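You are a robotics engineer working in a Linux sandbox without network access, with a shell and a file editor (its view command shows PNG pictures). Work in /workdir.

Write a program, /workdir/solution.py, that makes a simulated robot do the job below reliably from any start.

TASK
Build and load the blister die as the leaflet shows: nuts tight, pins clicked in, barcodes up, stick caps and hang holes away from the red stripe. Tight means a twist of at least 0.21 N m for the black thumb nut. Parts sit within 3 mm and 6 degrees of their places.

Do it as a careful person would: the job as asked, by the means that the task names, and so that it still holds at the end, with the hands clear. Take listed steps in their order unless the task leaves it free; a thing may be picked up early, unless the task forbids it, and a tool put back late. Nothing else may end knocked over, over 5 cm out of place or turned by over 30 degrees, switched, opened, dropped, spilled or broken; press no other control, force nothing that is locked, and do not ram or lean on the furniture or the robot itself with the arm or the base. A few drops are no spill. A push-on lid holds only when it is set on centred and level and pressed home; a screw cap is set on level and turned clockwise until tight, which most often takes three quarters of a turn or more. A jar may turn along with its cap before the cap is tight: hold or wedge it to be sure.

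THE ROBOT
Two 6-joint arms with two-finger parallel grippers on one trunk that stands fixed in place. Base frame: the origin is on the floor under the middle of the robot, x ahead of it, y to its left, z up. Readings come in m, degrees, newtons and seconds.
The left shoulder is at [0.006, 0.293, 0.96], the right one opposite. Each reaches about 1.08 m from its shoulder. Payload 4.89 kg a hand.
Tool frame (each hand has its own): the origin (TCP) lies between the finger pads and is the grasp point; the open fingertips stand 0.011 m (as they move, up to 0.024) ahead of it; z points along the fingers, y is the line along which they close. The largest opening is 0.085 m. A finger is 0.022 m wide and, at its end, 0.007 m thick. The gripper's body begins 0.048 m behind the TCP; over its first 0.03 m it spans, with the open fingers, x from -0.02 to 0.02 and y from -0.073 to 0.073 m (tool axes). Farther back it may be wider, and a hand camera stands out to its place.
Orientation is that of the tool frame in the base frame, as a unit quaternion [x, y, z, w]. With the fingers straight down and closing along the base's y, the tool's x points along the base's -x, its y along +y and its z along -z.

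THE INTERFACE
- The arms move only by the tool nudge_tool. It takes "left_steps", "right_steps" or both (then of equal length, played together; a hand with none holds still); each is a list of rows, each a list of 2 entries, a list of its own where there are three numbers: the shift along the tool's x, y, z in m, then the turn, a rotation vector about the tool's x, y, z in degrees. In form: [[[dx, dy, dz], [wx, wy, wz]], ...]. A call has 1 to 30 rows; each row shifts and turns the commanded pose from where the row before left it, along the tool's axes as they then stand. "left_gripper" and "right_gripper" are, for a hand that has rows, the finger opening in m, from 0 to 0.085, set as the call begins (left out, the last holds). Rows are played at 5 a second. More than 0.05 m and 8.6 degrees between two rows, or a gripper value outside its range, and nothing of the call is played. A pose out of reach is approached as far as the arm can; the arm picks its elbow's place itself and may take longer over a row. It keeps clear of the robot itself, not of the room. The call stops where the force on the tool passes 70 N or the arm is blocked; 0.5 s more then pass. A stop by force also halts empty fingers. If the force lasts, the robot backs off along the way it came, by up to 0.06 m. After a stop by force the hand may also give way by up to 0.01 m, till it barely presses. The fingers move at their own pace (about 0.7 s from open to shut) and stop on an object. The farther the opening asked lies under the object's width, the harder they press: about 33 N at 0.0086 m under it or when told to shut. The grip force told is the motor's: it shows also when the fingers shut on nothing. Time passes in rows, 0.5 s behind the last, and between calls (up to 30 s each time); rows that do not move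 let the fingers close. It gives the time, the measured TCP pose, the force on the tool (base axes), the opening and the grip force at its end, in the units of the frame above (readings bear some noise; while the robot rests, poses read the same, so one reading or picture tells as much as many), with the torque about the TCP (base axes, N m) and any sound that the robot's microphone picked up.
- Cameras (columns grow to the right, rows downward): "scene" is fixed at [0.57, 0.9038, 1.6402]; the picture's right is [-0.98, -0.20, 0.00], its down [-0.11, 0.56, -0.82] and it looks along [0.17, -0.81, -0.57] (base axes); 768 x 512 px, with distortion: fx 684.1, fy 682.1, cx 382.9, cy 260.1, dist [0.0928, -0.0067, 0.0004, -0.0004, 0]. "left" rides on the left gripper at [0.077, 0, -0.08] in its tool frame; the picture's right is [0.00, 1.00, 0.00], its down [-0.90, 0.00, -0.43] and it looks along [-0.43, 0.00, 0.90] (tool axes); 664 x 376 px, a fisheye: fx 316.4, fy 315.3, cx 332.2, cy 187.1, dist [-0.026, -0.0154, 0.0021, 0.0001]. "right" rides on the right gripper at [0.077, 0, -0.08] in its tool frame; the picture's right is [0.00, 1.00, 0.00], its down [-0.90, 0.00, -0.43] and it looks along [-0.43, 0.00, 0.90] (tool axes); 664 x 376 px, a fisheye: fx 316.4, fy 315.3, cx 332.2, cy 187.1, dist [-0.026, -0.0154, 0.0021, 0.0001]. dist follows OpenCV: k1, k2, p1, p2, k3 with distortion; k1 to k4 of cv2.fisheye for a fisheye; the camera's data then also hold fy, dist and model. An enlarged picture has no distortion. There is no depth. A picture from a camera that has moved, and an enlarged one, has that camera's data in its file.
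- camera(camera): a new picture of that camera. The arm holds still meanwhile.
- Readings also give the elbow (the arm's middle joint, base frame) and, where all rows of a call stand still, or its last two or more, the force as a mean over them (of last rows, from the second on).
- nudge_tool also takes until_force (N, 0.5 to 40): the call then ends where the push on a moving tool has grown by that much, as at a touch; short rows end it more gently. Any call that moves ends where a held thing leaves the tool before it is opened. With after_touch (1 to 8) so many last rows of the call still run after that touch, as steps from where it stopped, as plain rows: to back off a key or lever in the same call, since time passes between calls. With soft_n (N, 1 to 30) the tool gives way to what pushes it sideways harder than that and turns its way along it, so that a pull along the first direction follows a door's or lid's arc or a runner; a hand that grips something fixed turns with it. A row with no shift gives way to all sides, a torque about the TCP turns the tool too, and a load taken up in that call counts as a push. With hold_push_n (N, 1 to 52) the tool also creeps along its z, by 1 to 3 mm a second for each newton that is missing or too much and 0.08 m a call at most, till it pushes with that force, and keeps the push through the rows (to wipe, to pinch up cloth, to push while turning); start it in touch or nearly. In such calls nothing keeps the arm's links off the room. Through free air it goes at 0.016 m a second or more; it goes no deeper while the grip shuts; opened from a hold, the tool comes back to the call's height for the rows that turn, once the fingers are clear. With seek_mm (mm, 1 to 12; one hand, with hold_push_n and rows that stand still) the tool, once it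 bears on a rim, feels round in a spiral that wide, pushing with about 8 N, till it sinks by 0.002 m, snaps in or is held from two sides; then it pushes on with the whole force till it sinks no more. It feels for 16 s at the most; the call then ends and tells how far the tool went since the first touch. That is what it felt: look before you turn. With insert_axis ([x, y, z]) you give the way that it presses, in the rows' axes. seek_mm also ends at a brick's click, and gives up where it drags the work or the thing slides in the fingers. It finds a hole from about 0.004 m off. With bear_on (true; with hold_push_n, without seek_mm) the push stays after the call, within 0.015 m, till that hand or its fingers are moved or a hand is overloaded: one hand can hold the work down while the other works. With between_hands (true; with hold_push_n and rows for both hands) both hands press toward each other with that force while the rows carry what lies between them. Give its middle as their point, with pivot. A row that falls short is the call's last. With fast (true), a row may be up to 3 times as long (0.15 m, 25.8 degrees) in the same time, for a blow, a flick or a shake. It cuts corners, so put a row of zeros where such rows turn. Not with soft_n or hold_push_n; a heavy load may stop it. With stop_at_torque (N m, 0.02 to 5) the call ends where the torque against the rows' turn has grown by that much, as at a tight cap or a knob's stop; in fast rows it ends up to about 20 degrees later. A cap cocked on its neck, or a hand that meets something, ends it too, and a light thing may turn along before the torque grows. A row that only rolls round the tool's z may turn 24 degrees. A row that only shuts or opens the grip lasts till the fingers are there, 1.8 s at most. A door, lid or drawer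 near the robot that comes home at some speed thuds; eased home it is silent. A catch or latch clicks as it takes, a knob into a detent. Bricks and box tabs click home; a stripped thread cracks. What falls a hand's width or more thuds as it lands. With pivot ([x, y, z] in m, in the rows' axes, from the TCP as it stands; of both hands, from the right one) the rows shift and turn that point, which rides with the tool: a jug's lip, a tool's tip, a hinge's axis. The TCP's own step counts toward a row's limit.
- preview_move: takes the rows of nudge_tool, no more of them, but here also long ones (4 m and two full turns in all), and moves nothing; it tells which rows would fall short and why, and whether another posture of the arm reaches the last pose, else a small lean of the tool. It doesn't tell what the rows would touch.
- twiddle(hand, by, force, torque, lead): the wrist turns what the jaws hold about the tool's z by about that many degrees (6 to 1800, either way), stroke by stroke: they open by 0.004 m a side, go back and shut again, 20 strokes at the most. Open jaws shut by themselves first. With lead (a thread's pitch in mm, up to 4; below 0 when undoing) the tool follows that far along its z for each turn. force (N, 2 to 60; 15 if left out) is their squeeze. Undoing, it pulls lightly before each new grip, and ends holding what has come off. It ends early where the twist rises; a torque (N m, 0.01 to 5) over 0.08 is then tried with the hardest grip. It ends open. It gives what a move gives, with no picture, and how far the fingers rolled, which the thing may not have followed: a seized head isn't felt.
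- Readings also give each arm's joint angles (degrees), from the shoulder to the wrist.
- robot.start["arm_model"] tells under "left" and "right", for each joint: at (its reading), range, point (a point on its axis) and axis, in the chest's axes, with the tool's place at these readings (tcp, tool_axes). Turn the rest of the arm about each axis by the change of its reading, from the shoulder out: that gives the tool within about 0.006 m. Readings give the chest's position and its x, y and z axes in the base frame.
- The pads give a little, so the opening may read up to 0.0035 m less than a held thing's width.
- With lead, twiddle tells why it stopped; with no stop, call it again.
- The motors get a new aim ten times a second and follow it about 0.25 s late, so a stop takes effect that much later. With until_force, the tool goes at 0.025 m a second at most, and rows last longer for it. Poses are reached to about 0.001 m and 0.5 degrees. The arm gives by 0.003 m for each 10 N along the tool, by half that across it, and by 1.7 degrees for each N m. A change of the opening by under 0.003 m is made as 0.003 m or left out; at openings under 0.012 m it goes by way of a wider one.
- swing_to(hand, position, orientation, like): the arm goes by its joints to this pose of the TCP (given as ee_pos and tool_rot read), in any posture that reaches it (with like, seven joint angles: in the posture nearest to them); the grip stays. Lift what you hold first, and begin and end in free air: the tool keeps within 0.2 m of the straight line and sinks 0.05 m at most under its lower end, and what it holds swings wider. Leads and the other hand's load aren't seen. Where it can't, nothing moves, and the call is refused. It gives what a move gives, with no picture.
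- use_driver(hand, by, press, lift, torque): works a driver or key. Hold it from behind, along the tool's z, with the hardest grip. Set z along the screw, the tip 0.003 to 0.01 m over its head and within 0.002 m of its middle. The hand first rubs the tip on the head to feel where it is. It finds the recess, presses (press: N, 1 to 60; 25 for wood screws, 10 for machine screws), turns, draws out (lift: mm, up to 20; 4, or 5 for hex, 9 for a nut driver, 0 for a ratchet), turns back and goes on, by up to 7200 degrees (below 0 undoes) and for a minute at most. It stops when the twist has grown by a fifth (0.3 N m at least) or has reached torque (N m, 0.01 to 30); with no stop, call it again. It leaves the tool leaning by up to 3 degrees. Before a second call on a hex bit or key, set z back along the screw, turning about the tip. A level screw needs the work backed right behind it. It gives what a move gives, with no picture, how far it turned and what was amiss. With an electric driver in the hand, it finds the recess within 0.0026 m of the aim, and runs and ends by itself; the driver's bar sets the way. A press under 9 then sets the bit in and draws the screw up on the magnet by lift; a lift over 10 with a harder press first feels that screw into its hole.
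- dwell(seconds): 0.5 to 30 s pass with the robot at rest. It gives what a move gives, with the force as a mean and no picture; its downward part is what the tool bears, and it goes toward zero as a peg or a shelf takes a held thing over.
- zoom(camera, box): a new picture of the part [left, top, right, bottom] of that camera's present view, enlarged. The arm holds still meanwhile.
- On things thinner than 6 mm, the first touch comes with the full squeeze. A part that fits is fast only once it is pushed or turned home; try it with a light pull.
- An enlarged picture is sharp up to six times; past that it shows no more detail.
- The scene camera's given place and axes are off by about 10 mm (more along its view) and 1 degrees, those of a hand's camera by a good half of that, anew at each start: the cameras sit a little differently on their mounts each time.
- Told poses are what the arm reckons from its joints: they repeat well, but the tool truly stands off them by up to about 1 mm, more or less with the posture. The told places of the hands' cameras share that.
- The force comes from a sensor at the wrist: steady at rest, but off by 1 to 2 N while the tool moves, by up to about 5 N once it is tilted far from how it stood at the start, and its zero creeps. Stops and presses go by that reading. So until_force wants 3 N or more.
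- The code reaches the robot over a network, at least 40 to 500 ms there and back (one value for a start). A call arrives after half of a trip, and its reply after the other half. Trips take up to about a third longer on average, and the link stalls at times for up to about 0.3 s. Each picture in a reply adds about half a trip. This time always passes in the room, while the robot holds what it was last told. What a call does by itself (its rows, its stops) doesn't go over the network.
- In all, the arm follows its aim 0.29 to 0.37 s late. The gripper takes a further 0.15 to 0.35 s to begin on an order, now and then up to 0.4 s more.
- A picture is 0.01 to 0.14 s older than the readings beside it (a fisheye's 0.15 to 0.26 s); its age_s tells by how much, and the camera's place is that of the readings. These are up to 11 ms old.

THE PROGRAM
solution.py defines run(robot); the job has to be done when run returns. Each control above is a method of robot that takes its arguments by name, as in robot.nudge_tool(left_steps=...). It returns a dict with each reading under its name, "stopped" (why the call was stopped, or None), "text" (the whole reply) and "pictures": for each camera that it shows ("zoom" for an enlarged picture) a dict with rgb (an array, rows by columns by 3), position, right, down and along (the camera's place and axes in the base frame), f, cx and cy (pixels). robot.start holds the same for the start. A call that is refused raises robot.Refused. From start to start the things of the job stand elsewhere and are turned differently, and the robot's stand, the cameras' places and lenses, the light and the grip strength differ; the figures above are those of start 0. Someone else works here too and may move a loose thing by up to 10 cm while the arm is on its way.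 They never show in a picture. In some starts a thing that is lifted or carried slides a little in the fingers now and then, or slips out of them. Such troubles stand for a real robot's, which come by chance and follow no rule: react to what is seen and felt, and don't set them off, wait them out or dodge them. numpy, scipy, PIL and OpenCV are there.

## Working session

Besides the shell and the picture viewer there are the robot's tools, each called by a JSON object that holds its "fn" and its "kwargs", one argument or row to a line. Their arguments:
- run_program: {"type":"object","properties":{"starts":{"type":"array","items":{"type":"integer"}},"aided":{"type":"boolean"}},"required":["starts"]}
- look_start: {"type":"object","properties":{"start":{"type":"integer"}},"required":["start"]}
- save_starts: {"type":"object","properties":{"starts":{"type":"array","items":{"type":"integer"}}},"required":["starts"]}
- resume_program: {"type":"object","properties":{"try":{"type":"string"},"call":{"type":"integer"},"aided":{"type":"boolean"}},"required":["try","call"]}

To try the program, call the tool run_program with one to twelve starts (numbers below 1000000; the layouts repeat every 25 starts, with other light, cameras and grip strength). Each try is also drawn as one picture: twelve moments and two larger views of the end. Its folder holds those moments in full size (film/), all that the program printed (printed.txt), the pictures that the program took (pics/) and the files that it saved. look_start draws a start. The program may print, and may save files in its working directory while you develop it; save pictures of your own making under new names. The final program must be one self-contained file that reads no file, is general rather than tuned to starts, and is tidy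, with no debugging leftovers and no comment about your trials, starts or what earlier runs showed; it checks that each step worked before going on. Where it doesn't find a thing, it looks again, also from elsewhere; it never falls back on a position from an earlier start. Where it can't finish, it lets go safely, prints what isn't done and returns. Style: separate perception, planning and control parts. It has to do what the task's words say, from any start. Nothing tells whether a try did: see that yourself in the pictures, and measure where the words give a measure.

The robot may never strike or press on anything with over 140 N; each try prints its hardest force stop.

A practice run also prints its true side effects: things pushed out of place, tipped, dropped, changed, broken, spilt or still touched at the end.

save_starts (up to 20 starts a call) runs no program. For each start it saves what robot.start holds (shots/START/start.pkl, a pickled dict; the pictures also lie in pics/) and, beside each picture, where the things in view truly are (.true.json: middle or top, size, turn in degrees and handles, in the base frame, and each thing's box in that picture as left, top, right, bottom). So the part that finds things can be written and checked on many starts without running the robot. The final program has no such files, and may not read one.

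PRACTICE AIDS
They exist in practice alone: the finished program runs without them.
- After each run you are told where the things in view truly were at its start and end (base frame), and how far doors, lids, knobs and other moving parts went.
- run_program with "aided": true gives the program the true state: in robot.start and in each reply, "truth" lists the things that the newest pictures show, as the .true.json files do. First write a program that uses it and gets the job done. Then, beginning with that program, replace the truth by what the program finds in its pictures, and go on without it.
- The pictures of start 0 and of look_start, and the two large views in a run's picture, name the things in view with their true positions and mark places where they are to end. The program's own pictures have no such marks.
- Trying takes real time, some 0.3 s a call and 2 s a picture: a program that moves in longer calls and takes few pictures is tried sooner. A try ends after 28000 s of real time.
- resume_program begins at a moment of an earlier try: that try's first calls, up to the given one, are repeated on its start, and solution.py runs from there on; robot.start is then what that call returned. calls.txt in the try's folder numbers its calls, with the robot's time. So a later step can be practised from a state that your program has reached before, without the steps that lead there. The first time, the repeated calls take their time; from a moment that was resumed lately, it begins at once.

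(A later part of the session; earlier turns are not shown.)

```bash
cd /workdir/dev; cat src/45_world.py src/50_kin.py src/55_grips.py
```

```text
# ----------------------------------------------------------------------------
# Perception: what is known about the table
# ----------------------------------------------------------------------------

@dataclass(eq=False)
class Part:
    kind: Kind
    pose: Pose
    grain: float = 0.0          # the size of a pixel in the sharpest look at it
    credit: float = 1.0         # how well the latest pictures bore it out
    state: str = "loose"        # or "held" or "home"
    failed: list = field(default_factory=list)      # the grips that were tried on it in vain

    @property
    def solid(self):
        return self.kind.solid.at(self.pose)


class World:
    """The die, the fixed things round it and the parts seen so far."""
    WORK_AREA = (mm(-240, -640, -100), mm(235, 540, 100))
    TABLE_TOP = (mm(-240, -800, -70), mm(700, 800, -12))

    def __init__(self, die):
        self.die, self.parts, self.lost = die, [], {}
        self.table = Solid.of(self.TABLE_TOP).at(die)
        self.fixtures = [DIE.solid.at(die)]
        self.backdrop = self.walls([170 * MM], [0.0], 600 * MM)

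    def standing(self, *without):
        """All that stands on the table."""
        parts = [part.solid for part in self.parts if part not in without and part.state != "held"]
        return Solid.union([*self.fixtures, *parts])

    def opaque(self, *without):
        return self.standing(*without, *(part for part in self.parts if part.kind is BLISTER))

    def obstacles(self, *without):
        return Solid.union([self.backdrop, self.standing(*without)])

    def loose(self, *kinds):
        return [part for part in self.parts if part.kind in kinds and part.state == "loose"]

    def loose_round(self, parts):
        """These loose parts and their loose neighbours."""
        near = Solid.union(part.solid for part in parts)
        return [part for part in self.parts if part.state == "loose" and part.solid.clearance(near) < 25 * MM]

    def missing(self, kind):
        return kind.count - sum(part.kind.family is kind.family for part in self.parts)

    def forget(self, part):
        self.parts = [other for other in self.parts if other is not part]
        self.lost[part.kind.family] = part.pose.p

    def refit(self, picture, part):
        """Fits a part near where it was last seen; a pin may turn out to lie the other way round."""
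        cover = (self.standing if part.kind.small else self.opaque)(part).near(part.pose.p, 0.2)
        guesses = [part.pose] + [part.pose @ Pose.level(*2 * PIN_MIDDLE, 180)] * (part.kind is PIN)
        search = (4 if part.kind.small else 6) * MM
        fits = [fit_part(picture, part.kind, guess, search, cover=cover) for guess in guesses]
        return max(fits, key=lambda fit: fit.merit)

    @staticmethod
    def grain(picture, pose):
        """The size of a pixel on the table at that place, as far as it shows detail."""
        line = picture.pose.p - pose.p
        return np.linalg.norm(line) / picture.f / unit(line)[2]

    def observe(self, picture, kinds):
        """Brings the loose parts up to date with a picture, and takes in new ones of these kinds."""
        doubtful = [part for part in self.loose(*LOOSE_KINDS, *UPSET_KINDS) if not self.follow(picture, part)]
        self.parts = [part for part in self.parts if part not in doubtful]
        for family in kinds:
            upset = [kind for kind in UPSET_KINDS if kind.family is family and family in self.lost]
            found = [part for kind in [family] + upset for part in self.find(picture, kind)]
            for part in sorted(found, key=lambda part: -part.credit):
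                if self.may_lie(picture, part.kind, part.pose):
                    self.add(part)
        self.parts += [part for part in doubtful if part.solid.clearance(self.standing()) > -4 * MM]
        for part in sorted(self.loose(*LOOSE_KINDS, *UPSET_KINDS), key=lambda part: part.credit):
            if part.credit < 0.35 or self.missing(part.kind) < 0:
                self.forget(part)

    def find(self, picture, kind):
        """What may be new parts of a kind. An upset kind counts less, as its bare outline also fits the proper one."""
        fits = [fit for z in self.heights(kind)
                for fit in find_parts(picture, kind, z, lambda guess: self.may_lie(picture, kind, guess))]
        weight = 0.78 if kind.righted else 1.0
        return [Part(kind, fit.pose, self.grain(picture, fit.pose), weight * fit.merit) for fit in fits]

    def heights(self, kind):
        """Where a part may lie: on its block, on the table or, once one has got lost, on the plate or the board."""
        perched = [TABLE - kind.perch.corners[:, 2].min()] if kind.perch else []
        dropped = kind.family in self.lost and kind is not PIN
        dropped_on = [DIE.height, DIE.height + RISER.height + BOARD.height] * dropped
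        return perched + [TABLE + surface + kind.height for surface in [0.0] + dropped_on]

    def may_lie(self, picture, kind, pose):
        middle = pose(kind.solid.middles[0] * vec(1, 1, 0))
        if Solid.of(self.WORK_AREA).at(self.die).distance(middle) > 0 or self.grain(picture, pose) > 1.6 * MM:
            return False
        if kind.small and (self.standing().hides(middle, picture.pose.p) or in_sight(picture, kind, pose) < 0.95):
            return False
        foot = pose.p[2] - kind.height
        if not self.perched(kind, pose) and foot > self.standing().top(middle + UP * (foot - middle[2] + MM)) + 2 * MM:
            return False
        if any(part.solid.grown(mm(0, 0, 30)).clearance(kind.solid.at(pose)) < -4 * MM for part in self.loose(kind)):
            return False
        lesser = self.loose(*(other for other in LOOSE_KINDS[LOOSE_KINDS.index(kind.family) + 1:] if other.small))
        blocks = [block.grown(-3 * MM) for block in self.fixtures[1:]]
        others = Solid.union([self.fixtures[0], *blocks, *(part.solid for part in self.parts if part not in lesser)])
        return kind.solid.at(pose).clearance(others) > -4 * MM

    def is_on_die(self, part):
        return BUILT_DIE.distance(self.die.inv(part.pose.p)) < 0 and not self.perched(part.kind, part.pose)

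    def once_built(self):
        """The world as it will be with the die built and the rest left where it is."""
        world = copy(self)
        world.backdrop = Solid.union([self.backdrop, BUILT_DIE.grown(3 * MM).at(self.die)])
        return world

    def perched(self, kind, pose):
        return kind.perch is not None and abs(pose.p[2] - self.heights(kind)[0]) < 2 * MM

    def block_under(self, part):
        """The block that a part lies on, if it is known."""
        return next((block for block in self.fixtures[1:] if block.distance(part.pose.raised(-14 * MM).p) < 0), None)

    def add(self, part):
        """Takes in a newly seen part; small ones that it covers were a mistake."""
        self.parts = [other for other in self.parts
                      if other.state != "loose" or other.solid.clearance(part.solid) > -4 * MM] + [part]
        if self.perched(part.kind, part.pose) and not self.block_under(part):
            self.fixtures.append(part.kind.perch.at(part.pose))

    def follow(self, picture, part):
        """Refines a part if the picture shows it well; returns False if the picture should show it and doesn't."""
        kind, grain = part.kind, self.grain(picture, part.pose)
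        if grain > 1.2 * MM or in_sight(picture, kind, part.pose) < (0.98 if kind.small else 0.7):
            return True
        fit = self.refit(picture, part)
        if fit.sight < (0.7 if kind.small else 0.55):
            return True
        part.credit = (part.credit + fit.share) / 2
        news = grain < 1.3 * part.grain or fit.pose.gap(part.pose)[0] > 4 * grain + 2 * MM
        if news and fit.share > kind.good and fit.sight > 0.7:
            part.pose, part.grain = fit.pose, grain
        return fit.share > kind.good

    def unexplained_brass(self, picture):
        """Lines of sight to what may be pins that aren't known."""
        known = [part.solid for part in self.parts if part.kind.family in (PIN, NUT, STICK, CARD)]
        lines = brass_lines(picture, Solid.union(known + self.fixtures[1:]).grown(0.5 * MM))
        return [line for line in lines if self.grain(picture, Pose.level(*line[0])) < 1.6 * MM
                and self.table.distance(line[0] - UP * 0.03) < 0 < self.backdrop.distance(line[0])]

    def locate_pin(self, line, pictures):
        """Takes in the pin on a line of sight, however it lies, if pictures from other sides bear it out."""
        lines = [line]
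        for picture in pictures:
            lines += [other for other in self.unexplained_brass(picture) if crosses(line, other)][:1]
        if len(lines) >= 3:
            middle = np.mean(lines, 0)[np.var(lines, 0).sum(1).argmin()]
            pose, share = fit_stray_pin(pictures, middle, self.opaque().near(middle, 0.15))
            if share > STRAY_PIN.good:
                self.parts.append(self.pin_at(pose(PIN_MIDDLE), pose.R[:, 0]))

    def pin_at(self, middle, axis):
        """The pin whose head has this middle and axis: in a hole, flat on the table, or astray."""
        board = [part.pose for part in self.parts if part.kind is BOARD and part.state == "home"]
        holes = [(hole, "loose") for hole in self.die(RACK_HOLES)]
        for hole, state in holes + [(pose(place), "home") for pose in board for place in PIN_HOLES]:
            if abs(axis[2]) > 0.9 and np.linalg.norm((middle - hole - UP * 11 * MM) * vec(1, 1, 0.4)) < 3 * MM:
                return Part(STANDING_PIN, Pose.level(*hole), 0.3 * MM, state=state)
        lowest = self.standing().top(middle) + PIN.height
        flat = abs(axis[2]) < 0.15 and middle[2] < lowest + 2 * MM
        middle = vec(*middle[:2], lowest if flat else max(lowest, middle[2]))
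        R = spin(bearing(axis)) @ turn(vec(0, 0 if flat else -np.degrees(np.arcsin(axis[2])), 0))
        kind = PIN if flat and lowest < TABLE + 7 * MM else STRAY_PIN
        return Part(kind, Pose(middle, R) @ Pose.level(*-PIN_MIDDLE), 0.3 * MM)

    def map_backdrop(self, pictures):
        """Marks what stands behind the parts: in each strip, all beyond the farthest bit of bare mat."""
        ahead, across = np.arange(100, 340, 4) * MM, np.arange(-520, 520, 10) * MM
        grid = self.die(np.stack([*np.meshgrid(ahead, across), np.full((len(across), len(ahead)), -12 * MM)], -1))
        free = np.zeros(grid.shape[:2], bool)
        for picture in pictures:
            pixels = picture.project(grid)
            green = picture.shows(pixels) & (sample(picture.cue("red"), pixels) < -0.06)
            free |= ndimage.binary_opening(green, np.ones((2, 3)))
        for part in self.parts:
            free |= part.solid.distance(grid * vec(1, 1, 0) + UP * part.pose.p[2]) < 15 * MM
        feet = np.where(free, ahead, ahead[0]).max(1).reshape(-1, 4).min(1)
        self.backdrop = self.walls(feet, across.reshape(-1, 4).mean(1), 40 * MM)

    def walls(self, feet, places, width):
        """Strips of wall that lean back from these places on the table."""
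        wall = Solid.of((vec(0, -width / 2, 0), vec(0.2, width / 2, 0.3)))
        return Solid.union(wall.at(self.die @ Pose(vec(foot, y, -DIE.height), turn(vec(0, 18, 0))))
                           for foot, y in zip(feet, places))

# ----------------------------------------------------------------------------
# Planning: reach
# ----------------------------------------------------------------------------

class Reach:
    """Closed-form reach of one arm."""
    STRETCH, FOLD, ROLL_LIMIT, WRIST_BEND = 0.817, 0.25, 175.0, 0.42
    WRIST_ASIDE, WRIST_AHEAD, TOOL_LENGTH = 0.134, 0.100, 0.242
    HOUSINGS = Solid.of((mm(-160, -42, -42), mm(50, 42, 42)), (mm(-145, -60, -45), mm(-55, 190, 45)))

    def __init__(self, start, side):
        self.sign = 1.0 if side == "right" else -1.0
        self.base = np.array(start["arm_model"][side]["point"][0]) + start["chest position"]

    def wrist(self, tool):
        """The wrist's middle, the direction of the link that leads to it, and the arm's bearing."""
        middle = tool.p - self.TOOL_LENGTH * tool.R[:, 2]
        aside = np.degrees(np.arcsin(min(1.0, self.WRIST_ASIDE / np.hypot(*(middle - self.base)[:2]))))
        swing = bearing(middle - self.base) - self.sign * aside
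        return middle, unit(cross(tool.R[:, 2], heading(swing + 90))), swing

    def solve(self, tool):
        """Shoulder-to-forearm-end distance, the wrist's roll (counter-clockwise from above), the arm's bearing."""
        middle, link, swing = self.wrist(tool)
        line, ahead = middle - self.WRIST_AHEAD * link - self.base, -tool.R[:, 0]
        roll = np.degrees(np.arctan2(cross(ahead, link) @ tool.R[:, 2], link @ ahead))
        return np.hypot(line @ heading(swing), line[2]), roll, swing

    def with_wrist(self, body, tool):
        """A body that rides with the tool, set at that pose; with the wrist's housings if they come low."""
        if tool.lean < 35:
            return body.at(tool)
        middle, link, swing = self.wrist(tool)
        inward = -self.sign * heading(swing + 90)
        housings = self.HOUSINGS.at(Pose(middle, np.stack([link, inward, cross(link, inward)], 1)))
        return Solid.union([body.at(tool), housings])

    def margin(self, tool):
        """How far the pose lies inside the arm's reach; negative outside it, past the wrist's stop or straight."""
        stretch, roll, swing = self.solve(tool)
        bend = np.linalg.norm(cross(tool.R[:, 2], heading(swing + 90)))
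        return min(self.STRETCH - stretch, stretch - self.FOLD, (self.ROLL_LIMIT - abs(roll)) * 2 * MM,
                   (bend - self.WRIST_BEND) * 0.2)

    def split(self, tool):
        """An orientation as a lean from straight down and a yaw that doesn't wrap at the wrist's stop."""
        axis = tool.R[:, 2]
        hinge = cross(-UP, axis)
        lean = hinge / max(np.linalg.norm(hinge), 1e-9) * np.degrees(np.arctan2(np.linalg.norm(hinge), -axis[2]))
        yaw = bearing((turn(-lean) @ tool.R @ HAND_DOWN)[:, 0])
        _, roll, swing = self.solve(tool)
        return lean, swing + roll + wrap(yaw - swing - roll)

    def line(self, start, end, shift, angle):
        """Poses along a straight move in steps of at most this size, turning the way round that the wrist allows."""
        (lean0, yaw0), (lean1, yaw1) = self.split(start), self.split(end)
        least = max(start.gap(end)[0] / shift, np.hypot(np.linalg.norm(lean1 - lean0), yaw1 - yaw0) / angle)
        for steps in count(int(least) + 1):
            poses = [Pose(start.p + t * (end.p - start.p),
                          turn(lean0 + t * (lean1 - lean0)) @ spin(yaw0 + t * (yaw1 - yaw0)) @ HAND_DOWN)
                     for t in np.arange(1, steps + 1) / steps]
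            if all(a.gap(b)[1] <= angle for a, b in zip([start] + poses, poses)):
                return poses

# ----------------------------------------------------------------------------
# Planning: grips
# ----------------------------------------------------------------------------

PLAY = 6 * MM                   # how much wider than a part the fingers stand before they shut and after they let go
HOVER = 60 * MM                 # how high over a grip the hand looks, and how far it then moves straight down and up
LAST_LOOK = 25 * MM             # the height of its last look on the way down
CAMERA = mm(77, 0, -80)


@dataclass(frozen=True, eq=False)
class Grip:
    tool: Pose                  # in the part's frame
    width: float                # of the part between the pads
    shut: float                 # the opening asked for while it is held
    cost: float
    exact: bool = True          # otherwise it only serves to lay the part somewhere else
    grounded: bool = False      # whether the fingertips go down till they touch what the part lies on


def pinch(point, depth, width, yaw, tilt):
    """The tool pose whose pads are centred on a level line through `point` and reach `depth` below it."""
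    side, slope = np.sign(tilt), np.radians(abs(tilt))
    chord = min(0.022 / np.cos(slope), depth / max(np.sin(slope) * np.cos(slope), 1e-9))
    top = vec(0.011 * side, 0, fingertip(width) - depth / np.cos(slope))
    on_pad = top + chord / 2 * vec(-side * np.cos(slope), 0, np.sin(slope))
    return hand_pose(point, yaw, tilt) @ Pose(-on_pad, np.eye(3))


def pinches(width, squeeze, points, depths, yaws, tilts, **traits):
    """Grips in all combinations; lengths are in mm, and each table maps its choices to their costs."""
    return [Grip(pinch(mm(*point), depth * MM, width * MM, yaw, tilt), width * MM, (width - squeeze) * MM,
                 points[point] + depths[depth] + yaws[yaw] + tilts[tilt], **traits)
            for point, depth, yaw, tilt in product(points, depths, yaws, tilts)]


def along(z, costs):
    """Points on a part's length at height `z`, to either side of its middle."""
    return {(side * x, 0, z): cost for x, cost in costs.items() for side in (1, -1)}


def racking_grips():
    """Grips on a lying pin that leave most of its shank free."""
    grips = pinches(11.8, 11, {(0, 0, 0): 0}, {5.9: 0}, {180: 0}, {12: 0.2, 16: 0, 20: 0.2, 24: 0.8}, grounded=True)
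    starts = [Solid.of(*hand_boxes(grip.width)[:1]).at(grip.tool).corners[:, 0].min() for grip in grips]
    return [replace(grip, tool=grip.tool.shifted(vec(-2.5 * MM - start, 0, 0))) for grip, start in zip(grips, starts)]


def skew_grips():
    """Grips on a lying pin at any angle, which get it away from a wall; also shallow ones with little play."""
    grips, corners = [], np.concatenate([PIN_HEAD, PIN_SHANK]) / MM
    for yaw in (yaw for yaw in np.arange(0, 360, 7.5) if yaw % 15 == 0 or abs(wrap(yaw, 180)) > 60):
        ahead, across = heading(yaw), heading(yaw + 90)
        low, high = (corners @ across).min(), (corners @ across).max()
        skew = abs(wrap(yaw, 180))
        middle = (low + high) / 2 * across + 5.4 * ahead[0] * ahead
        points = {tuple(middle + shift * ahead): 1 + abs(shift) / 4 + (2.5 if 0 < skew < 80 else skew / 60)
                  for shift in (0, -3, 3, -5.5, 5.5, -7.5, 7.5)}
        for width, depth, cost in ((high - low, 5.9, 0), (high - low - 2.5, 2.6, 2)):
            grips += pinches(width, width - 0.8, points, {depth: cost}, {yaw: 0}, SLANTS,
                             exact=False, grounded=not cost)
    return grips


EITHER_WAY = {0: 0, 180: 0}
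SLANTS = {tilt: abs(tilt) / 20 for tilt in (0, 10, -10, 20, -20, 28, -30, -40)}
GRIPS = {
    RISER: pinches(24, 12, along(-12, {0: 0, 20: 1.5}), {7: 0, -2: 2}, EITHER_WAY, SLANTS),
    BOARD: pinches(35.6, 12, {(7, 0, -5): 0}, {3.5: 0}, EITHER_WAY, SLANTS),
    NUT: pinches(28, 12, {(0, 0, -8): 0, (0, 0, -2): 2, **along(-8, {5: 3})}, {4.5: 0}, {0: 0}, SLANTS),
    STANDING_PIN: pinches(11.8, 11, {(0, 0, 8): 0}, {5: 0}, {0: 0}, SLANTS),
    STRAY_PIN: skew_grips(),
    STICK: pinches(24, 4, {(0, 0, 0): 0}, {3.5: 0}, EITHER_WAY, SLANTS),
    BLISTER: pinches(50, 6, along(-0.5, {0: 0, 15: 1}), {6.5: 0}, EITHER_WAY, SLANTS),
    CARD: pinches(58, 2.2, along(-0.3, {0: 0, 15: 1, 26: 2.5}), {5.5: 0}, EITHER_WAY, SLANTS),
}
GRIPS[PIN] = racking_grips() + GRIPS[STRAY_PIN]
GRIPS[TIPPED_RISER] = (pinches(24, 12, along(-3, {0: 0, 20: 1.5}), {4: 0}, EITHER_WAY, {0: 0, 10: 0.5, -10: 0.5})
                       + [replace(grip, exact=False) for grip in GRIPS[RISER]])
GRIPS[UPTURNED_NUT] = (pinches(28, 12, {(0, 0, 0): 0}, {4.5: 0}, {0: 0}, {36: 0, 32: 0.3, 39: 0.3})
                       + pinches(28, 12, {(0, 0, 0): 0}, {4.5: 0}, EITHER_WAY, SLANTS, exact=False))
GRIPS[NUT_ON_RIM] = GRIPS[UPTURNED_NUT]
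# The shut fingertips on a standing pin's flat tip.
PRESSES = [Grip(hand_pose(mm(0, 0, 18.8 + 3.2 * np.tan(np.radians(abs(tilt)))), 0, tilt).backed(fingertip(0.0)),
                0.0, 0.0, 5 * cost) for tilt, cost in SLANTS.items()]


def likenesses(kind, pose):
    """The poses at which a part can be handled as if it were at `pose`, each with the cost of doing so."""
    if kind is STICK:
        return [(pose @ Pose(vec(0, 0, 0), turn(vec(roll, 0, 0))), abs(roll) / 14) for roll in (0, 10, -10, 20, -20)]
    if kind is STRAY_PIN:
        return [(Pose.level(*pose(PIN_MIDDLE), pose.yaw) @ Pose.level(*-PIN_MIDDLE), 0.0)]
    upright = kind.period == 0 or abs(pose.R[2, 0]) > 0.9
    return [(Pose(pose.p, spin(yaw) @ pose.R), 0.0) for yaw in range(0, 360, 12 if upright else kind.period)]


def way_out(kind, pose, obstacles):
    """The least shift that gets a flat part out from under what overhangs it; none if nothing does."""
    solid = kind.solid.at(pose)
    roof = obstacles.above(solid.corners[:, 2].max())
    column = solid.grown(UP * HOVER / 2).shifted(UP * HOVER / 2)
    if not kind.small and column.clearance(roof) < 2 * MM:
        shifts = sorted(product(range(5, 50, 5), range(0, 360, 30)), key=lambda s: s[0] + abs(wrap(s[1], 180)) / 10)
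        for shift in (distance * MM * heading(pose.yaw + angle) + UP * 3 * MM for distance, angle in shifts):
            if column.shifted(shift).clearance(roof) > 4 * MM and solid.shifted(shift).clearance(obstacles) > 2 * MM:
                return shift
    return vec(0, 0, 0)


@dataclass(frozen=True, eq=False)
class Stance:
    """A grip on a part that stands at `pose`, from where it can rise after the shift `exit`."""
    grip: Grip
    pose: Pose
    exit: np.ndarray
    cost: float

    @property
    def tool(self):
        return self.pose @ self.grip.tool


class Site:
    """A place of a part, with the ways in which one arm can hold it there. Some parts may be thought away."""

    def __init__(self, reach, world, kind, pose, *without, grips=None):
        self.reach, self.kind, self.pose = reach, kind, pose
        self.table, self.obstacles = world.table, world.obstacles(*without).near(pose.p, 0.5)
        self.grips = sorted(grips or GRIPS[kind], key=lambda grip: grip.cost)
        self.poses, self.exit, self.known = likenesses(kind, pose), way_out(kind, pose, self.obstacles), {}

    @classmethod
    def source(cls, reach, world, part, *without, grips=None):
        return cls(reach, world, part.kind, part.pose, part, *without, grips=grips)

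    @classmethod
    def seat(cls, reach, world, kind, pose):
        return cls(reach, world, kind, pose, grips=[grip for grip in GRIPS[kind] if grip.exact])

    def stance(self, grip):
        """The cheapest stance with this grip, or None."""
        if grip not in self.known:
            self.known[grip] = next(self.stances(grip), None)
        return self.known[grip]

    def first_stance(self):
        """The cheapest stance with the cheapest grip that has one, or None."""
        return next(filter(None, map(self.stance, self.grips)), None)

    def stances(self, grip):
        """The stances with this grip from which the hand can rise, the cheapest first."""
        hand, clear = Solid.of(*hand_boxes(grip.width + PLAY)), []
        for stance in sorted(self.within_reach(grip), key=lambda stance: stance.cost):
            while clear and clear[0].cost <= stance.cost:
                yield clear.pop(0)
            gap = self.gap(hand, stance)
            if gap > 0.8 * MM:
                blind = self.obstacles.hides(stance.pose.p + UP * 4 * MM, stance.tool.raised(LAST_LOOK)(CAMERA))
                clear.append(replace(stance, cost=stance.cost + max(0.0, 2 - gap / (3 * MM)) + 1.5 * blind))
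                clear.sort(key=lambda stance: stance.cost)
        yield from clear

    @property
    def rises(self):
        """Where the hand gets to, from a stance, on its way down and up."""
        starts = [vec(0, 0, 0)] + [self.exit] * bool(self.exit.any())
        return [start + UP * rise for rise in (0, HOVER, HOVER / 3) for start in starts]

    def within_reach(self, grip):
        for pose, cost in self.poses:
            tool = pose @ grip.tool
            margin = min(self.reach.margin(tool.shifted(rise)) for rise in self.rises)
            if margin > 3 * MM:
                roll = abs(self.reach.solve(tool)[1])
                yield Stance(grip, pose, self.exit, cost + roll / 180 + max(0.0, 1 - margin / (25 * MM)))

    def gap(self, hand, stance):
        """The least gap to other things on the way to and from a stance; 0 if the table is in the way."""
        hand, gap = self.reach.with_wrist(hand, stance.tool.raised(stance.grip.grounded * MM)), 1.0
        if hand.clearance(self.table) < 0.8 * MM:
            return 0.0
        for rise in self.rises:
            if gap > 0:
                gap = min(gap, hand.shifted(rise).clearance(self.obstacles))
        return gap


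@dataclass(frozen=True, eq=False)
class Transfer:
    """One arm takes a part at one site and sets it down at another."""
    pick: Stance
    target: Site
    cost: float


def plan_transfer(source, target, failed=()):
    """The cheapest transfer between two sites of one arm, or None; grips that have failed cost more."""
    best, shared = None, set(source.grips)
    for grip in (grip for grip in target.grips if grip in shared):
        if best and grip.cost >= best.cost:
            break
        first, second = sorted((source, target), key=lambda site: grip not in site.known)
        if first.stance(grip) and second.stance(grip):
            pick, place = source.stance(grip), target.stance(grip)
            transfer = Transfer(pick, target, grip.cost + pick.cost + place.cost + failed.count(grip))
            if not best or transfer.cost < best.cost:
                best = transfer
    return best
```

```bash
cd /workdir/dev; cat src/57_relay.py src/60_paths.py src/70_control.py src/72_bench.py
```

```text
# ----------------------------------------------------------------------------
# Planning: handing a part on by way of the table, and clearing the way to it
# ----------------------------------------------------------------------------

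def table_places(world, part, kind):
    """Poses on the bare table for a part that is to lie as this kind, the handiest first."""
    obstacles = world.obstacles(part)
    side = np.sign(world.die.inv(part.pose.p)[1])
    spots = [mm(x, y, 0) for x in range(-200, 120, 25) for y in range(-500, 501, 25)]
    spots.sort(key=lambda spot: np.linalg.norm(spot - mm(-150, 200 * side, 0)))
    yaws = sorted(range(-180, 180, 30), key=abs) if kind.period else [0]
    on_table = world.table.grown(mm(-30, -150, 100))
    for spot in spots:
        middle = world.die(spot) * vec(1, 1, 0) + UP * (TABLE + kind.height)
        if obstacles.distance(middle) > 30 * MM and on_table.distance(middle) < -min(kind.solid.halves[0, 0], 0.03):
            for pose in (Pose(middle, world.die.R @ spin(yaw)) for yaw in yaws if -90 <= yaw < 90 or kind.period > 180):
                if kind.solid.at(pose).clearance(obstacles) > 12 * MM:
                    yield pose


def block_places(world, card):
    """Poses for a card on a card block, as it can't be taken up from the bare table; the nearest first."""
    obstacles = world.obstacles(card)
    parts = Solid.union(part.solid for part in world.parts if part is not card)
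    blocks = [block for block in world.fixtures[1:] if len(block.middles) == 1]
    for block in sorted(blocks, key=lambda block: block.distance(card.pose.p)):
        middle = Pose(block.middles[0], block.axes[0]).at_height(world.heights(CARD)[0])
        for x, yaw in product((0, 18, -18, 35, -35), sorted(range(-180, 180, 30), key=abs)):
            pose = middle @ Pose.level(x * MM, 0, 0, yaw)
            solid = CARD.solid.at(pose)
            if min(solid.clearance(parts), solid.shifted(UP * 5 * MM).clearance(obstacles)) > 4 * MM:
                yield pose


def plan_relay(reaches, world, part, onward, keep_clear=Solid.of(), tries=150):
    """The stop to which some arm can take a part so that the first arm can go on from there; or None.

    `onward` gives the first arm's plan from a stop, or None."""
    kind = part.kind if part.kind.righted else part.kind.family
    able = [source for source in (Site.source(reach, world, part) for reach in reaches) if source.first_stance()]
    places = block_places(world, part) if kind is CARD else table_places(world, part, kind)
    plans = []
    for pose in islice((pose for pose in places if kind.solid.at(pose).clearance(keep_clear) > 0), tries * bool(able)):
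        stops = {reach: Site(reach, world, kind, pose, part) for reach in reaches}
        plan = None if stops[reaches[0]].exit.any() else onward(stops[reaches[0]])
        for source in able if plan else []:
            if transfer := plan_transfer(source, stops[source.reach], part.failed):
                plans.append((transfer.cost + plan.cost, stops[source.reach]))
        if len(plans) >= 12:
            break
    return min(plans, key=lambda plan: plan[0])[1] if plans else None


def plan_clearance(reaches, world, part):
    """A loose neighbour that keeps the hands from a part, and a stop for it out of the way; or None."""
    room = part.solid.grown(mm(27, 27, 60))
    neighbours = [other for other in world.loose(*LOOSE_KINDS, *UPSET_KINDS, STRAY_PIN)
                  if other is not part and other.solid.clearance(room) < 28 * MM]
    neighbours.sort(key=lambda other: other.solid.clearance(part.solid))
    for other in neighbours:
        if any(Site.source(reach, world, part, other).first_stance() for reach in reaches):
            if stop := plan_relay(reaches, world, other, Site.first_stance, room):
                return other, stop
    return None


def plan_rescue(reaches, world):
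    """A part that the built die would keep the hands from, and a stop for it farther off; or None."""
    future, room = world.once_built(), BUILT_DIE.grown(35 * MM).at(world.die)
    for part in world.loose(*PLAIN_KINDS):
        if not any(Site.source(reach, future, part).first_stance() for reach in reaches):
            if part.solid.clearance(room) < 0 and (stop := plan_relay(reaches, world, part, Site.first_stance, room)):
                return part, stop
    return None


def plan_errand(reaches, world, parts, targets):
    """Which part to take next and where to: one of `parts` to a target or to a stop, or one in the way; or None.

    What has fallen on the die has to go first. Then the easiest goes, but for pins beside the rack, which get hard
    to reach as it fills."""
    def onward(source, failed=()):
        return next(filter(None, (plan_transfer(source, target, failed) for target in targets)), None)

    def rank(part):
        from_rack = np.linalg.norm(world.die(RACK_HOLES) - part.pose.p, axis=1).min()
        return not (part.kind.family is PIN and from_rack < 90 * MM), direct[part].cost if direct[part] else np.inf

    parts = [part for part in parts if world.is_on_die(part)] or parts
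    direct = {part: onward(Site.source(reaches[0], world, part), part.failed) for part in parts}
    for part in sorted(parts, key=rank):
        if target := direct[part].target if direct[part] else plan_relay(reaches, world, part, onward):
            return part, target
    return next(filter(None, (plan_clearance(reaches, world, part) for part in parts)), None)


# ----------------------------------------------------------------------------
# Planning: views and routes
# ----------------------------------------------------------------------------

CRUISE = TABLE + 95 * MM        # nothing of an empty hand comes lower than this on a longer move
LOW_CRUISE = TABLE + 50 * MM    # nor of a loaded one, which keeps low so that a slip does no harm


def view_of(reach, lens, world, target, yaw, slant, distance):
    """A tool pose from which the camera faces `target`, leaning outward as far as the reach needs; or None."""
    hinge = np.cross(-UP, unit((target - reach.base) * vec(1, 1, 0)))
    hand = Solid.of(*hand_boxes(0.085))
    for lean in range(0, 60, 5):
        tool = Pose(vec(0, 0, 0), turn(hinge * lean) @ hand_pose(target, yaw, slant).R)
        tool = tool.shifted(target - (tool @ lens.mount)(UP * distance))
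        if (reach.margin(tool) > 10 * MM and hand.at(tool).corners[:, 2].min() > CRUISE - 10 * MM
                and hand.at(tool).clearance(world.backdrop) > 15 * MM):
            return tool
    return None


def line_is_clear(reach, body, room, start, end, gap):
    """Whether a straight move stays within reach and keeps `gap` from the room, or what its ends leave of it."""
    gap = min(gap, *(reach.with_wrist(body, pose).clearance(room) - 2 * MM for pose in (start, end)))
    margin = min(0.0, reach.margin(start), reach.margin(end)) - 1 * MM
    return all(reach.margin(pose) > margin and reach.with_wrist(body, pose).clearance(room) > gap
               for pose in reach.line(start, end, 20 * MM, 6.0))


def routes(reach, world, body, start, end, loaded):
    """Lists of waypoints that take `body`, given in the tool frame, from start to end by a clear way."""
    def waypoint(pose, lift, pull):
        """Above a pose and nearer to the robot; a load stays over the table."""
        if loaded:
            pull = np.clip(world.die.inv(pose.p)[0] + 190 * MM, 0.0, pull)
        lift += max(0.0, floor - body.at(pose).corners[:, 2].min())
        return pose.shifted(UP * lift + pull * unit((reach.base - pose.p) * vec(1, 1, 0)))

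    room, floor = Solid.union([world.table, world.obstacles()]), LOW_CRUISE if loaded else CRUISE
    distance, angle = start.gap(end)
    if distance < 50 * MM and angle < 30 and line_is_clear(reach, body, room, start, end, 10 * MM):
        yield [end]
    for lift, pull in sorted(product((0, 0.025, 0.05, 0.08, 0.12), (0, 0.03, 0.07, 0.15)), key=sum):
        waypoints = [start, waypoint(start, lift, pull), waypoint(end, lift, pull), end]
        lowest = min(body.at(pose).corners[:, 2].min() for pose in reach.line(*waypoints[1:3], 40 * MM, 10.0))
        if (lowest > floor - 10 * MM and min(reach.margin(pose) for pose in waypoints[1:3]) > 0
                and all(line_is_clear(reach, body, room, a, b, 15 * MM) for a, b in zip(waypoints, waypoints[1:]))):
            yield waypoints[1:]


# ----------------------------------------------------------------------------
# Control: one arm
# ----------------------------------------------------------------------------

class Trouble(Exception):
    """A step went wrong in a way that another attempt may mend."""


class OutOfReach(Trouble):
    """No attempt can succeed while things lie as they do."""


class Arm:
    """One arm with its gripper and camera."""
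    ROW_TIME, ROW_SHIFT, ROW_TURN, ROW_ROLL, ROWS = 0.2, 0.048, 8.4, 23.0, 30

    def __init__(self, robot, side):
        self.robot, self.side = robot, side
        self.reach, self.lens = Reach(robot.start, side), Lens(robot.start, side)
        self.reply = robot.start
        self.aim, self.idle, self.sounds = self.pose, self.force, []

    def read(self, name):
        return self.reply[f"{self.side}_{name}"]

    @property
    def pose(self):
        return Pose(np.array(self.read("ee_pos")), Rotation.from_quat(self.read("tool_rot")).as_matrix())

    @property
    def opening(self):
        return self.read("grip_width")

    @property
    def force(self):
        return np.array(self.read("wrist_force"))

    @property
    def twist(self):
        return self.read("ft_torque")[2]

    @property
    def pressing(self):
        return self.read("finger_force") > 1.0 and self.opening > 4 * MM

    def holds(self):
        """Whether something is in the fingers; a soft part may lose touch with them for a moment."""
        if not self.pressing:
            self.play([], rest=4)
        return self.pressing

    def heard(self, sound):
        return any(sound in line for line in self.sounds)

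    def call(self, control, **arguments):
        try:
            reply = getattr(self.robot, control)(**arguments)
        except self.robot.Refused as refusal:
            raise Trouble(f"the robot refused: {refusal}") from refusal
        self.sounds += [line for line in reply["text"].splitlines() if line.startswith("heard")]
        return reply

    def steps(self, poses):
        """The rows that lead from the present aim through these poses, as a call's argument."""
        steps = [a.inv @ b for a, b in zip([self.aim] + poses, poses)]
        return {self.side + "_steps": [[step.p.tolist(), turn_of(step.R).round(6).tolist()] for step in steps]}

    def play(self, poses, opening=None, rest=0, **options):
        """Runs through the poses, one a row; returns why it was stopped, or None."""
        poses = list(poses)
        poses += (poses[-1:] or [self.aim]) * rest
        while poses:
            batch, poses = poses[:self.ROWS], poses[self.ROWS:]
            arguments = self.steps(batch)
            if opening is not None:
                arguments[self.side + "_gripper"], opening = float(np.clip(opening, 0.0, 0.085)), None
            self.reply = self.call("nudge_tool", **arguments, **options)
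            self.aim = batch[-1]
            if self.reply["stopped"] or "hold_push_n" in options:
                self.aim = self.pose
                return self.reply["stopped"]
        return None

    def rows(self, start, waypoints, speed):
        poses = [start]
        for waypoint in waypoints:
            if max(poses[-1].gap(waypoint)) > 1e-5:
                poses += self.reach.line(poses[-1], waypoint, min(self.ROW_SHIFT, speed * self.ROW_TIME), self.ROW_TURN)
        return poses[1:]

    def can_follow(self, waypoints):
        """Whether the robot finds this way within its reach."""
        rows = self.rows(self.aim, waypoints, 1.0)
        rows = rows[::-1 - len(rows) // (self.ROWS + 1)][::-1]
        return not rows or "every row is in reach" in self.call("preview_move", **self.steps(rows))["text"]

    def move(self, *waypoints, speed=0.24, **options):
        """Moves through free air."""
        if stopped := self.play(self.rows(self.aim, waypoints, speed), **options):
            raise Trouble(f"the {self.side} arm was {stopped}")
        distance, angle = self.pose.gap(self.aim)
        if distance > 10 * MM or angle > 6:
            self.aim = self.pose
            raise Trouble(f"the {self.side} arm fell short of its aim")

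    def settle(self, tool, tolerance=0.25 * MM, speed=0.08):
        """Moves to a pose, works off what the joints fall short of it, and notes the force read in free air."""
        self.move(tool, speed=speed, rest=1)
        for _ in range(3):
            miss = self.pose.p - tool.p
            self.aim = self.pose
            if np.linalg.norm(miss * vec(1, 1, 0.4)) < tolerance and self.pose.gap(tool)[1] < 0.2:
                break
            self.move(tool, rest=1)
        self.idle = self.force

    def feel_down(self, tool, force, speed=0.025):
        """Goes down to a pose unless it meets this force first; returns how far above the pose it ended."""
        self.play(self.rows(self.aim, [tool], speed), until_force=force)
        return self.pose.p[2] - tool.p[2]

    def seek(self, push, width):
        """Presses straight down and feels round for a hole."""
        self.play([], rest=3, hold_push_n=push, seek_mm=width / MM, insert_axis=(self.aim.R.T @ -UP).tolist())

    def rise(self, height):
        """Goes straight up, slowly at first, as far as the arm gets."""
        self.move(self.aim.raised(min(height, 15 * MM)), speed=0.05)
        self.play(self.rows(self.aim, [self.aim.raised(max(0.0, height - 15 * MM))], 0.12), rest=2)
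        self.aim = self.aim if self.pose.gap(self.aim)[0] < 10 * MM else self.pose

    def set_fingers(self, opening):
        """Gives the fingers more time if the call ends early, as it may when a soft part gives."""
        if self.play([], opening, rest=1):
            self.play([], opening, rest=5)

    def roll(self, angle, sink=0.0, **options):
        """Turns about the tool's axis, clockwise from behind, and goes along it by `sink`."""
        rows = max(1, int(np.ceil(abs(angle) / self.ROW_ROLL)))
        shares = np.arange(1, rows + 1) / rows
        return self.play([self.aim @ Pose(UP * sink * t, spin(angle * t)) for t in shares], **options)

    def look(self, points=None):
        """An enlarged picture round `points`; without them, the widest square one."""
        least = self.lens.size[1] if points is None else 56
        points = (self.aim @ self.lens.mount)(UP) if points is None else points
        reply = self.call("zoom", camera=self.side, box=self.lens.box_round(self.aim, points, least))
        return Picture(reply["pictures"]["zoom"], self.lens, self.opening)

# ----------------------------------------------------------------------------
# Control: both arms at the table, and looking round
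# ----------------------------------------------------------------------------

@dataclass(eq=False)
class Load:
    """A part in a hand."""
    part: Part
    grip: Grip
    held: Pose                  # the part's pose in the tool frame
    origin: Pose                # where it was taken from
    target: Site


class Bench:
    """One arm works at a time while the other is parked; the right one builds."""

    def __init__(self, robot):
        self.right, self.left = Arm(robot, "right"), Arm(robot, "left")
        self.reaches = [self.right.reach, self.left.reach]
        self.arm, self.load, self.world = self.right, None, None

    @staticmethod
    def parking(arm):
        return hand_pose(vec(0.5, -0.5 * arm.reach.sign, 1.05))

    def park(self):
        self.travel(self.parking(self.arm), 0.085)

    def use(self, arm):
        if arm is not self.arm:
            self.park()
            self.arm = arm

    def use_for(self, place):
        self.use(self.left if self.world.die.inv(place)[1] > 0.3 else self.right)

    def try_travel(self, tool, opening=None, beyond=()):
        """Takes the working hand to a pose by a clear route that can go on to those `beyond`, if there is one."""
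        arm, load = self.arm, self.load
        body = [Solid.of(*hand_boxes(max(arm.opening, opening or 0)))]
        body += [load.part.kind.solid.at(load.held)] if load else []
        for waypoints in islice(routes(arm.reach, self.world, Solid.union(body), arm.aim, tool, bool(load)), 5):
            if arm.can_follow([*waypoints, *beyond]):
                arm.move(*waypoints, speed=0.14 if load else 0.24, opening=opening, rest=2)
                return True
        return False

    def travel(self, tool, opening=None):
        if not self.try_travel(tool, opening):
            raise Trouble("there is no clear way for the hand")

    def face(self, target, yaw=0, slant=-10, distance=0.34):
        """Turns the working camera on a place; returns whether it could."""
        tool = view_of(self.arm.reach, self.arm.lens, self.world, target, yaw, slant, distance)
        try:
            return tool is not None and self.try_travel(tool, 0.085)
        except Trouble:
            return False

    def close_look(self, kind, pose):
        margin = 25 * MM if kind.small else 10 * MM
        return self.arm.look(kind.solid.at(pose).grown(margin * vec(1, 1, 0)).corners)


class Scout:
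    """Looks round with the hand cameras and keeps the world up to date."""
    FIRST_VIEWS = [(0.82, -0.2), (0.72, -0.3), (0.8, -0.05), (0.8, -0.45), (0.65, -0.1)]
    # Views are given by yaw, slant and distance.
    CALIBRATION_VIEWS = [(0, -20, 0.34), (0, 0, 0.23), (80, 0, 0.23), (80, -10, 0.32), (150, 0, 0.28),
                         (-100, -10, 0.32), (-100, 0, 0.23)]
    CLOSE_VIEWS = [(0, 0, 0.22), (100, 0, 0.22), (-100, 0, 0.22), (0, -25, 0.22)]
    ROUND_VIEWS = [(0, -10, 0.3), (100, -10, 0.25), (-100, -10, 0.25)]
    SEARCH_VIEWS = [(0, -10, 0.26), (100, 5, 0.26), (-100, 5, 0.26)]

    def __init__(self, bench):
        self.bench = bench

    @property
    def world(self):
        return self.bench.world

    def survey(self):
        """Calibrates both cameras and maps the table."""
        bench = self.bench
        bench.use(bench.right)
        bench.world = World(self.locate_die())
        die, pictures = self.calibrate(0, 0.0)
        bench.world = World(die)
        pictures += self.sweep([(-130, 0), (-130, -240), (-130, -480), (110, -480), (110, -240), (110, 0)])
        bench.use(bench.left)
        left_side = self.sweep([(-130, 400), (-130, 220), (110, 400), (110, 220)])
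        bench.left.lens.balance(left_side[0])
        self.calibrate(-40, 0.03)
        for picture in (pictures + left_side) * 2:
            self.world.observe(picture, LOOSE_KINDS)
            picture.cache.clear()
        self.world.map_backdrop(pictures + left_side)

    def locate_die(self):
        left, right = self.bench.left, self.bench.right
        left.move(self.bench.parking(left))
        for x, y in self.FIRST_VIEWS:
            right.move(hand_pose(vec(x, y, 1.04), 0, -10), opening=0.085, rest=2)
            picture = right.look()
            right.lens.balance(picture)
            if die := find_die(picture):
                return die
        raise Trouble("the base plate is not to be seen")

    def calibrate(self, yaw, farther):
        """Finds the working camera's mount, and the die's place, from several looks at the die."""
        arm, die, pictures = self.bench.arm, self.world.die, []
        for turn_on in (0, 25, -25):
            pictures += [arm.look() for view_yaw, slant, distance in self.CALIBRATION_VIEWS
                         if self.bench.face(die(mm(-38, 0, 0)), yaw + turn_on + view_yaw, slant, distance + farther)]
            arm.lens.mount = arm.lens.told
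            pose, misfit = calibrate(arm.lens, pictures, die, DIE.outline)
            if misfit < 1.2:
                return pose, pictures
        raise Trouble(f"the {arm.side} camera's pictures of the base plate don't agree")

    def sweep(self, spots):
        pictures = [self.bench.arm.look() for x, y in spots if self.bench.face(self.world.die(mm(x, y, -12)))]
        if not pictures:
            raise Trouble("the table can't be looked over")
        return pictures

    def scan(self, kind, looks):
        """Looks at places from given views till one more part of a kind is known; returns whether it is."""
        bench, world, examined = self.bench, self.world, []
        wanted = world.missing(kind) - 1
        for spot, view in looks:
            bench.use_for(spot)
            if bench.face(spot, *view):
                picture = bench.arm.look()
                world.observe(picture, PLAIN_KINDS)
                for line in world.unexplained_brass(picture) if kind.family is PIN else []:
                    if world.missing(kind) > wanted and sum(crosses(line, other) for other in examined) < 2:
                        examined.append(line)
                        self.examine(line)
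            if world.missing(kind) <= wanted:
                return True
        return False

    def examine(self, line):
        """Looks closely, from several sides, at what may be a pin on a line of sight."""
        spot = next((point for point in line if self.world.opaque().distance(point) > 4 * MM), line[0])
        region = Solid.of((spot - mm(35, 35, 5), spot + mm(35, 35, 20))).corners
        pictures = [self.bench.arm.look(region) for view in self.CLOSE_VIEWS if self.bench.face(spot, *view)]
        self.world.locate_pin(line, pictures)

    def round_loss(self, kind):
        """The looks at the place where a part of a kind was lost, if one was."""
        lost = self.world.lost.get(kind.family)
        return [] if lost is None else [(vec(*lost[:2], TABLE), view) for view in self.ROUND_VIEWS]

    def search(self, kind):
        """Looks from where one was lost to all over the table, till one more part of a kind is known."""
        near = self.world.lost.get(kind.family, self.world.die.p)
        spots = [self.world.die(mm(x, y, -12)) for x in (-160, -30, 100) for y in range(-540, 460, 140)]
        spots.sort(key=lambda spot: np.linalg.norm(spot - near))
        if not self.scan(kind, self.round_loss(kind) + [(spot, view) for view in self.SEARCH_VIEWS for spot in spots]):
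            raise OutOfReach(f"a {kind.family.name} is not to be found")

    def miss(self, part):
        """Forgets a part that isn't where it should be, and looks round that place."""
        arm = self.bench.arm
        self.world.forget(part)
        arm.rise(max(0.0, TABLE + 0.09 - arm.aim.p[2]))
        if self.world.missing(part.kind) > 0:
            self.scan(part.kind, self.round_loss(part.kind))

    def inspect(self, part):
        """Brings a part's pose up to date from where the hand stands; returns whether it is still there."""
        picture = self.bench.close_look(part.kind, part.pose)
        fit = self.world.refit(picture, part)
        if fit.sight < 0.4:
            return True
        if fit.share > part.kind.good:
            part.pose, part.grain = fit.pose, self.world.grain(picture, fit.pose)
            return True
        if part.kind is PIN and fit.share > 0.45 and fit.pose.gap(part.pose)[0] < 1.5 * MM:
            return True
        self.miss(part)
        return False

    def sits(self, part):
        """Whether a part is at its noted place; looks from other sides before it says no."""
        for view in [None] + self.CLOSE_VIEWS:
            if view is None or self.bench.face(part.pose.p, *view):
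                fit = self.world.refit(self.bench.close_look(part.kind, part.pose), part)
                distance, angle = fit.pose.gap(part.pose)
                if fit.merit > 0.5 and distance < (6 if part.kind is STICK else 3) * MM and angle < 5:
                    return True
        return False

    def confirm(self, *parts):
        """Makes sure that parts are at their noted places."""
        for part in parts:
            self.bench.use_for(part.pose.p)
            if not self.sits(part):
                self.miss(part)
                raise Trouble(f"a {part.kind.name} doesn't sit where it should")
```

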